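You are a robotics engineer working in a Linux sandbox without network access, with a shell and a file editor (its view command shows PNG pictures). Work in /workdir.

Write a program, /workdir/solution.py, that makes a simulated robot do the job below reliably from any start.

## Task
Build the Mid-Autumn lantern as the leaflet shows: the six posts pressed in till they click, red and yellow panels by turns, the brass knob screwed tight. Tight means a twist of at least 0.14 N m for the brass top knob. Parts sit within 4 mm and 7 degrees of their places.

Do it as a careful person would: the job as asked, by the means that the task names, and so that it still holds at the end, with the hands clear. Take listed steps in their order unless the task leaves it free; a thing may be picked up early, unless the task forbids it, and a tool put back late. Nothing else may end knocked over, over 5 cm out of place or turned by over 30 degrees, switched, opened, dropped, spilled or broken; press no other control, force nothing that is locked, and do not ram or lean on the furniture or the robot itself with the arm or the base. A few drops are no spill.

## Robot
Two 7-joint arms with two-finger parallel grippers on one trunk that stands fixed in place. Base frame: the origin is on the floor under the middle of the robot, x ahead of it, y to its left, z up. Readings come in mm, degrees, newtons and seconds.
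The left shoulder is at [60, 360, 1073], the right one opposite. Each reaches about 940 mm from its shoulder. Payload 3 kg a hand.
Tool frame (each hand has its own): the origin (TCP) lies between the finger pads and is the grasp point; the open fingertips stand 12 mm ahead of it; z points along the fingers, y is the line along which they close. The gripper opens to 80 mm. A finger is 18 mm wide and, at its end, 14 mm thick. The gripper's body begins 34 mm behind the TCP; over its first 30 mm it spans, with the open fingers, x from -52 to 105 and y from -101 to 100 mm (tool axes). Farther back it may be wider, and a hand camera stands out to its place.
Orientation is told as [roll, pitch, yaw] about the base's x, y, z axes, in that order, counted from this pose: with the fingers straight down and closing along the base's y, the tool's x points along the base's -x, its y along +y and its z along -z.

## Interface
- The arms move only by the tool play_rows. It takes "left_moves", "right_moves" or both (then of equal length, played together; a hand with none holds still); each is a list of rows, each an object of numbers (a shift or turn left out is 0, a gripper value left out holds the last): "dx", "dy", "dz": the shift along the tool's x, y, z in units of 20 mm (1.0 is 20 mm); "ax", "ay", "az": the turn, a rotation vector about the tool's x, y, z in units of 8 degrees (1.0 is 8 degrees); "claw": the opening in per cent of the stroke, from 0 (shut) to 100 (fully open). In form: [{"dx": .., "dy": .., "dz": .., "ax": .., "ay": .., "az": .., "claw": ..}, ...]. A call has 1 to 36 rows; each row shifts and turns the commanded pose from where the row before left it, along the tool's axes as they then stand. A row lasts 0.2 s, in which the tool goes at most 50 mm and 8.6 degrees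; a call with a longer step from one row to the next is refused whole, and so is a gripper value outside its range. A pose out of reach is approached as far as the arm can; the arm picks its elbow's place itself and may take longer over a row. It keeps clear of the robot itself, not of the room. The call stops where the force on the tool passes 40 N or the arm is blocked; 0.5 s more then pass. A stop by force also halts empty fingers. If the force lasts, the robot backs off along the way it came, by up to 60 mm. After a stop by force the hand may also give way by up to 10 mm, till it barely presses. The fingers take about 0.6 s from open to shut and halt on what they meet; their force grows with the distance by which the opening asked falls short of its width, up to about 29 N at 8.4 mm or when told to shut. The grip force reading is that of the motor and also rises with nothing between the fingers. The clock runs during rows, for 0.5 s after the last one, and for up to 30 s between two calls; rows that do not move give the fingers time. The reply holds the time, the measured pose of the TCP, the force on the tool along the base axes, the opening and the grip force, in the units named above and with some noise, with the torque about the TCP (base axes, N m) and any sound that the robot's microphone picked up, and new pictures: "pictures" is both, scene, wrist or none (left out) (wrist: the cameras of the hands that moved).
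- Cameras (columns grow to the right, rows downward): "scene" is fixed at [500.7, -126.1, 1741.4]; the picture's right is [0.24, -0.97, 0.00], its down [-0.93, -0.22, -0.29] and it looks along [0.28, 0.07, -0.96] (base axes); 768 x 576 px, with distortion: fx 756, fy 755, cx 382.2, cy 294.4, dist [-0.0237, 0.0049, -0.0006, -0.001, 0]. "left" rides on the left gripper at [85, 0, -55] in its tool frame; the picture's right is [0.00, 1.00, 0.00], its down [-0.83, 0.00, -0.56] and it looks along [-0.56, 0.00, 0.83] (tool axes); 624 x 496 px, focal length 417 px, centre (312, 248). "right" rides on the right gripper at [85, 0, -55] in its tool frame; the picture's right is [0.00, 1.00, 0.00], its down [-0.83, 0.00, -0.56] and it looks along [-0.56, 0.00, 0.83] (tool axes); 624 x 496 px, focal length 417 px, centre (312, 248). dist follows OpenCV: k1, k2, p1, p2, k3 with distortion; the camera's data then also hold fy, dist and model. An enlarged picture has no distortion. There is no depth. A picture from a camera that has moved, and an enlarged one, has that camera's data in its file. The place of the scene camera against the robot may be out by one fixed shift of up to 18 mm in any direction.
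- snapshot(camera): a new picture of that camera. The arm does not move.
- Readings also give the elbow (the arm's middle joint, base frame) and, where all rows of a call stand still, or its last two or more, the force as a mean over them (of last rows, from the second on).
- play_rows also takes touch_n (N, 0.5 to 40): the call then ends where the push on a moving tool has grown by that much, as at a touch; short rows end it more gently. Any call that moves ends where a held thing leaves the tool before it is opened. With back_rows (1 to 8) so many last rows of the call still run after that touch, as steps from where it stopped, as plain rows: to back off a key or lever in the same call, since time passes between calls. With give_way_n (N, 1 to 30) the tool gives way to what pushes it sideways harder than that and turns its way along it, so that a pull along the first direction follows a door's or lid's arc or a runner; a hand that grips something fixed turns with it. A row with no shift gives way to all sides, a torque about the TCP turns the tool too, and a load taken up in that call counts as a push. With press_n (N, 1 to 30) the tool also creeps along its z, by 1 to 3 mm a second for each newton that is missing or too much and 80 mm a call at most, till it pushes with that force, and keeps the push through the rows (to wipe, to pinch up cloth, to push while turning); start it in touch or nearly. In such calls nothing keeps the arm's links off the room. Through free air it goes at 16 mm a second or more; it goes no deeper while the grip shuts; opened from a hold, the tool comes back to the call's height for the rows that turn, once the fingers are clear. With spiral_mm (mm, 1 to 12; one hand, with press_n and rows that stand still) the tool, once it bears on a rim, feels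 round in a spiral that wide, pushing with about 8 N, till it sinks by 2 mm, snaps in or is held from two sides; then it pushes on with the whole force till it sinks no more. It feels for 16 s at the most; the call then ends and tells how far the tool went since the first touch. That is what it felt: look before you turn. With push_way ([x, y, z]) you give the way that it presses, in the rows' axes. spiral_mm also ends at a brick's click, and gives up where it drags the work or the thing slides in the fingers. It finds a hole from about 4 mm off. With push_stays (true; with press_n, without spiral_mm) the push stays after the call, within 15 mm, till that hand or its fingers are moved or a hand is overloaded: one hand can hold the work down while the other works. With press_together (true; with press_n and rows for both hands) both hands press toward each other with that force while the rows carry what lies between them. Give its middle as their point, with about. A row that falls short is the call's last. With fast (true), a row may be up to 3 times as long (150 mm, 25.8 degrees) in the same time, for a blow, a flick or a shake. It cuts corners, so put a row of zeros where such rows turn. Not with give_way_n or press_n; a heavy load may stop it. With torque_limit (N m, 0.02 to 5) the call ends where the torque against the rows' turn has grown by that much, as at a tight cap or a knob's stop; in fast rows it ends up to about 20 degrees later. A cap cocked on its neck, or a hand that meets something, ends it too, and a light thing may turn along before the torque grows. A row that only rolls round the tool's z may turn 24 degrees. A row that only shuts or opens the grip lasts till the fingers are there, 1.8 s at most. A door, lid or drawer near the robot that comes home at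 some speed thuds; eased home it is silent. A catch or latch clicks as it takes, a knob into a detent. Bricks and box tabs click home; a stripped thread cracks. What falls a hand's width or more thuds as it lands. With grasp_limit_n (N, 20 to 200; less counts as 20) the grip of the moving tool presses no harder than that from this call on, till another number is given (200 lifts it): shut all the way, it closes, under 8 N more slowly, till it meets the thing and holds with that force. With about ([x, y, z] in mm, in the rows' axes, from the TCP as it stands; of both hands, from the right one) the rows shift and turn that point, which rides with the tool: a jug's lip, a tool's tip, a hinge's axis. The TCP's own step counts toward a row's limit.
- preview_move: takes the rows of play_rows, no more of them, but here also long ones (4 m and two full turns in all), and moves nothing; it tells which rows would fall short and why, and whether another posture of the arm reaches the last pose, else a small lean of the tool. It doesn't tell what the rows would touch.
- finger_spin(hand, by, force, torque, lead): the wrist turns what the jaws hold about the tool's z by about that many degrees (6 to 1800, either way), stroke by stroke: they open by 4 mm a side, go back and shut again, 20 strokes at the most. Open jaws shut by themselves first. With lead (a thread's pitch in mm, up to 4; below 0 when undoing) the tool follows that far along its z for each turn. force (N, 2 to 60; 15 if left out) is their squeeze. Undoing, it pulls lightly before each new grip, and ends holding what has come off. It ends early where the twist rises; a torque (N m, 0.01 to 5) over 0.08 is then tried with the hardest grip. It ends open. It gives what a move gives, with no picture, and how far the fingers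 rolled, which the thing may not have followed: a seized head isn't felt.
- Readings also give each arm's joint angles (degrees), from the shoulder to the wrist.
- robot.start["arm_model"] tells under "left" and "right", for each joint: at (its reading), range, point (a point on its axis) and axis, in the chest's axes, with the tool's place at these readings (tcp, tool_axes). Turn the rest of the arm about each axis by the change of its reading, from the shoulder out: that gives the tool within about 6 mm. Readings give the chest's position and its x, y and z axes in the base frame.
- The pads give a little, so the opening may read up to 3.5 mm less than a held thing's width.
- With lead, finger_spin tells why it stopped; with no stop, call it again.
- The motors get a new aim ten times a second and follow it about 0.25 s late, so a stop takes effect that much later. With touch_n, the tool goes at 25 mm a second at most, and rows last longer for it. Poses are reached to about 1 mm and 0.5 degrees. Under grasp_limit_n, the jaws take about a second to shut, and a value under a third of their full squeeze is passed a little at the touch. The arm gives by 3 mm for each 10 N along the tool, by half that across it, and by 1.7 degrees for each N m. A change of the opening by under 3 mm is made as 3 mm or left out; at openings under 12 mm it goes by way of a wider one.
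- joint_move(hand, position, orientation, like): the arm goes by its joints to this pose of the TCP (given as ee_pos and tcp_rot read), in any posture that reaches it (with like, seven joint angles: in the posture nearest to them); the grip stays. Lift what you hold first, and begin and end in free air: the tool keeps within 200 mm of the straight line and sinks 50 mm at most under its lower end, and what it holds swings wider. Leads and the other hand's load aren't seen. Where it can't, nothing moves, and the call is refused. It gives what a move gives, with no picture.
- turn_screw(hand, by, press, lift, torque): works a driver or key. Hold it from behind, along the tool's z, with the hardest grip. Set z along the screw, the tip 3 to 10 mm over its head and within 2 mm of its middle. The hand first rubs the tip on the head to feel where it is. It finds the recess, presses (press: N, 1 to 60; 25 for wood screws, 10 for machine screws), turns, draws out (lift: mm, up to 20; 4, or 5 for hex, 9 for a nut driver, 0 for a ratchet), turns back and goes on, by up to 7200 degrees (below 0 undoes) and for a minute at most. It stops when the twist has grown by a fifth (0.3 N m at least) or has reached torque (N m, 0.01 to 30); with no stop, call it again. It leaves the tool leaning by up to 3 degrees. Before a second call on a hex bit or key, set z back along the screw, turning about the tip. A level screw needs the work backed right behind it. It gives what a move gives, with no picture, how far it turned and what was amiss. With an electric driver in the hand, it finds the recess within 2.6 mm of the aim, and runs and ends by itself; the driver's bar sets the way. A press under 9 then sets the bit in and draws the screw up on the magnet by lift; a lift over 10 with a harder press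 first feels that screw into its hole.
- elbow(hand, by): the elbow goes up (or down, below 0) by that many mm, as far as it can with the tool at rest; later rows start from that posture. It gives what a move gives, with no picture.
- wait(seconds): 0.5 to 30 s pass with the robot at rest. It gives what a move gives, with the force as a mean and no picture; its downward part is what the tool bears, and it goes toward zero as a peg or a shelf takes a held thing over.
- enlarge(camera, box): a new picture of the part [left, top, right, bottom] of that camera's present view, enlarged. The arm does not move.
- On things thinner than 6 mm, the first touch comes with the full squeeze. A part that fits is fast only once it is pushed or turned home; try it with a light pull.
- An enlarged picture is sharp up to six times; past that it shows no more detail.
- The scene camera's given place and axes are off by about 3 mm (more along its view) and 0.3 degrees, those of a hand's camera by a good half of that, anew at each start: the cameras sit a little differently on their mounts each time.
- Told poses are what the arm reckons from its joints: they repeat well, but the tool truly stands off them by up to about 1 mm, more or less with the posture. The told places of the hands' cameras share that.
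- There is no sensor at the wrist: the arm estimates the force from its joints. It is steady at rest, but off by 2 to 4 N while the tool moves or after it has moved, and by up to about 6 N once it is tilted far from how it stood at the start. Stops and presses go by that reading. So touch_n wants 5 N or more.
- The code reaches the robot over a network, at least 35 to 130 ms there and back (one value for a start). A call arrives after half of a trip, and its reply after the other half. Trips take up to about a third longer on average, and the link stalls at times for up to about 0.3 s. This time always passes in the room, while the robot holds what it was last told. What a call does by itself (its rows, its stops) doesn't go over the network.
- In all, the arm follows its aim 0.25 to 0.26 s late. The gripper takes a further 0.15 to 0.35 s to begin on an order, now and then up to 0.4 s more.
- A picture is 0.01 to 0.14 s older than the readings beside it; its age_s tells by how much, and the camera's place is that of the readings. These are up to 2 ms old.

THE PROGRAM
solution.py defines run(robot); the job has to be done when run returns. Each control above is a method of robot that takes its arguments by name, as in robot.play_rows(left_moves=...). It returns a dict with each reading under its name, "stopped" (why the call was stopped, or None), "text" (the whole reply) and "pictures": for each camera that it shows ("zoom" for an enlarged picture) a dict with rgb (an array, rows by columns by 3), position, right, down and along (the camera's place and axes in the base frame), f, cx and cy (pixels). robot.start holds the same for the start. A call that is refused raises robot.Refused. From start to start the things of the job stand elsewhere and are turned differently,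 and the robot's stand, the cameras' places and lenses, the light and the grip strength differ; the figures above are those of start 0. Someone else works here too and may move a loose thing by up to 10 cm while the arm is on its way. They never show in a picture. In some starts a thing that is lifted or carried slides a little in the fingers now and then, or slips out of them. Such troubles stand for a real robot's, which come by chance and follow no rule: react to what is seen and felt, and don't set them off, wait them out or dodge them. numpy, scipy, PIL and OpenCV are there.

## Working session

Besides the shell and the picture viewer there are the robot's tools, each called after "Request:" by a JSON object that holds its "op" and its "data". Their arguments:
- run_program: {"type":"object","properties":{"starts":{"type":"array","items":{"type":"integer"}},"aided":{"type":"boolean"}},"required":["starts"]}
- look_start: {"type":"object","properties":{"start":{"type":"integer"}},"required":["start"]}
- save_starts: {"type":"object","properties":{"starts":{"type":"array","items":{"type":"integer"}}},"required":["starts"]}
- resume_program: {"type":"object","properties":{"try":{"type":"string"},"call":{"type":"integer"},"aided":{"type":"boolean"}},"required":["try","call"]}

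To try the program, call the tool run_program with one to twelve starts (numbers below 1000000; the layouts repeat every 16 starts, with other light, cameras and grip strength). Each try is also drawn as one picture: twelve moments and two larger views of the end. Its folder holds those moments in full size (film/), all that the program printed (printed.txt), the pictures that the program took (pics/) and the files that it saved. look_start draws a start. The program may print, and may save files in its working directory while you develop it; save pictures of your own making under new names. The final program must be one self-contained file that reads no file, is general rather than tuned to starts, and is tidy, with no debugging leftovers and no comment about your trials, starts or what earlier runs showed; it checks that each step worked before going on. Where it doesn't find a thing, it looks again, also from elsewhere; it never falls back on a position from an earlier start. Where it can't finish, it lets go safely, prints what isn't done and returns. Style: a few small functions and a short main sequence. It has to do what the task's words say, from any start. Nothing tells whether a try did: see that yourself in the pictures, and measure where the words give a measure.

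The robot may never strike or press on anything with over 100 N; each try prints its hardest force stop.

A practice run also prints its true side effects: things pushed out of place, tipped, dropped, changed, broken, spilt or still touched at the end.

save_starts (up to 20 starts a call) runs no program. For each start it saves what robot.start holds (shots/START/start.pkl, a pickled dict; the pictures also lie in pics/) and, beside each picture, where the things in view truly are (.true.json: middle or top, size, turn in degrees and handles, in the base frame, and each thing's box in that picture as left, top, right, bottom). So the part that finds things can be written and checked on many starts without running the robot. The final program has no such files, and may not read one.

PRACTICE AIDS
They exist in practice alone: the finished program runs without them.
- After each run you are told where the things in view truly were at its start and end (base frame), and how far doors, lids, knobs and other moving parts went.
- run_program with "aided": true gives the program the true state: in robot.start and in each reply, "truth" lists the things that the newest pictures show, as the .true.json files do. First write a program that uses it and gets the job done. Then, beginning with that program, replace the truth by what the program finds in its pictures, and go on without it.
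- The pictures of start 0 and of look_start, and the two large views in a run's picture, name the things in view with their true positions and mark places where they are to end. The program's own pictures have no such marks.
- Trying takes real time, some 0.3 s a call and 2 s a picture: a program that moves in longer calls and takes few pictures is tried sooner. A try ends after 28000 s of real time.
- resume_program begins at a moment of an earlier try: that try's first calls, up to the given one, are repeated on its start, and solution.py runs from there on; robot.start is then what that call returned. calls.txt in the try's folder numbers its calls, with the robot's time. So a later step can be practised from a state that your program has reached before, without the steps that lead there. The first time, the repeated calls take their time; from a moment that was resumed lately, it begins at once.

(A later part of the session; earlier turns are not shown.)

Request:
{"op": "resume_program", "data": {"try": "032_start65", "call": 826, "aided": true}}

```text
start 65: the program ran to its end; ended at 2235 s after 669 calls; force stops 0; side effects: none; picture: runs/035_start65/film.png
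truly, at the start (base frame, mm): lantern base middle [814.0, -40.0, 822.0], turned -92.0 degrees; red silk panel middle [684.0, -170.0, 790.0], turned 6.0 degrees; yellow silk panel middle [696.0, -281.0, 790.0], turned 6.0 degrees; red silk panel middle [688.0, -205.0, 790.0], turned 6.0 degrees; shadow drum middle [609.0, 240.0, 759.0], turned 25.0 degrees; yellow silk panel middle [700.0, -319.0, 790.0], turned 6.0 degrees; red silk panel middle [692.0, -243.0, 790.0], turned 6.0 degrees; yellow silk panel middle [704.0, -359.0, 790.0], turned 6.0 degrees; green lantern roof middle [805.0, 195.0, 741.0], turned -90.0 degrees; electric candle middle [686.0, 281.0, 762.0], turned 160.0 degrees; six-sided top frame middle [632.0, 75.0, 727.0], turned -88.0 degrees; bamboo post middle [851.0, -194.0, 797.0], turned -4.0 degrees; bamboo post middle [848.0, -236.0, 797.0], turned -4.0 degrees; bamboo post middle [844.0, -277.0, 797.0], turned -4.0 degrees; bamboo post middle [841.0, -319.0, 797.0], turned -4.0 degrees; bamboo post middle [838.0, -361.0, 797.0], turned -4.0 degrees
truly, at the end (base frame, mm): lantern base middle [643.0, -55.0, 822.0], turned 175.0 degrees; yellow silk panel middle [638.0, -117.0, 794.0], turned -5.0 degrees; shadow drum middle [643.0, -54.0, 797.0], turned 34.0 degrees; red silk panel middle [586.0, -81.0, 794.0], turned -65.0 degrees; green lantern roof middle [643.0, -55.0, 891.0], turned 121.0 degrees; six-sided top frame middle [643.0, -54.0, 863.0], turned 115.0 degrees; bamboo post middle [671.0, -116.0, 802.0], turned -157.0 degrees; bamboo post middle [575.0, -48.0, 802.0], turned -5.0 degrees; bamboo post middle [603.0, -110.0, 802.0], turned -95.0 degrees; brass top knob middle [643.0, -55.0, 928.0], turned 113.0 degrees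; panel rack middle [694.0, -265.0, 736.0], turned -84.0 degrees; post rack middle [843.0, -298.0, 734.0], turned -94.0 degrees; toffee middle [612.0, -540.0, 728.0], turned -90.0 degrees; lantern leaflet middle [1014.0, -120.0, 853.0], turned -90.0 degrees; nougat middle [696.0, -540.0, 728.0], turned -90.0 degrees
start (-44.0, -137.0)
run down -46/105:+0.00F0 -45/-14:-0.06F0 -46/-111:-0.07F0 -46/150:-0.02F0 -46/37:-0.09F0 -46/-76:+0.00F0
undo -42/-73:-0.15F5 -37/-66:-0.14F0
-37/-66:+0.03 -38/-66:+0.15 -41/-66:+0.14 -45/-66:+0.13 -46/-68:+0.12 -46/-71:+0.22 -47/-74:+0.30 -47/-74:+0.20 -47/-74:+0.22 -47/-74:+0.22 -48/-74:+0.13 -48/-74:-0.08 open -0.03
undo -47/-74:-0.11F4
undo -27/-74:-0.10F5 -18/-71:-0.04F0
-18/-71:+0.23 -21/-71:+0.24 -24/-72:+0.32 -27/-72:+0.30 -31/-72:+0.30 -34/-72:+0.36 -38/-72:+0.32 -40/-73:+0.27 -44/-73:+0.28 -45/-75:+0.42 -46/-78:+0.33 -47/-81:+0.53 open +0.22
undo -47/-79:-0.10F4
undo -46/-79:-0.09F5 -46/-77:-0.01F0
-48/-77:+0.14 -51/-77:+0.25 -51/-79:+0.29 -51/-79:+0.32 -51/-79:+0.40 -51/-80:+0.39 -52/-80:+0.17 -52/-80:+0.08 -52/-81:+0.03 -52/-81:-0.05 -52/-81:+0.06 -52/-81:+0.00 open +0.03
undo -52/-79:-0.02F3
undo -52/-77:-0.06F4 -52/-71:-0.07F1
-51/-73:+0.09 -53/-75:+0.17 -53/-75:+0.05 -53/-75:-0.02 -53/-76:+0.09 -53/-76:+0.17 -53/-77:+0.15 -53/-77:+0.14 -53/-78:+0.31 -53/-78:+0.29 -53/-78:+0.23 -53/-78:+0.02 open +0.07
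undo -53/-55:-0.26F3
undo -53/-47:-0.15F3 -29/-47:-0.14F5
   0 24 8 -29/-70:+0.03F0 -31/-92:+0.05F0 -32/-102:+0.03F-0 -33/-125:+0.05F0 -32/-143:+0.02F-0
undo -21/-142:-0.10F5 3/-142:-0.05F5
   2 24 8 -20/-143:+0.07F3 -29/-143:-0.02F2 -34/-143:+0.03F3 -34/-143:+0.01F2 -35/-143:+0.00F2
undo -20/-143:-0.05F8 3/-143:-0.04F6
   4 24 8 -20/-143:+0.10F6 -27/-143:+0.06F5 -29/-143:+0.09F4 -32/-143:+0.13F4 -32/-144:+0.12F5
undo -19/-144:-0.07F6 5/-144:-0.04F6
   4 24 24 -19/-144:+0.08F7 -32/-144:+0.09F4 -37/-144:+0.05F6 -40/-144:+0.05F4 -40/-144:+0.06F5
undo -20/-144:-0.12F6 4/-144:-0.02F5
   6 24 24 -20/-144:+0.05F10 -29/-144:+0.07F7 -35/-144:+0.08F7 -37/-144:+0.03F6 -38/-144:-0.04F8
undo -20/-144:-0.05F6 4/-144:-0.04F5
   6 24 8 -20/-144:+0.10F11 -27/-144:+0.06F7 -30/-144:+0.11F7 -31/-144:+0.11F6 -31/-145:+0.06F7
undo -18/-145:-0.08F5 4/-145:-0.02F6
   8 24 24 -19/-145:+0.04F15 -31/-145:+0.07F9 -35/-145:+0.04F9 -36/-145:+0.01F7 -36/-145:+0.05F10
undo -19/-145:-0.06F5 6/-145:-0.05F5
   4 48 24 -42/-145:+0.18F8 -45/-148:+0.02F2 -45/-152:+0.06F4 -61/-169:+0.17F5 -62/175:+0.12F3
```

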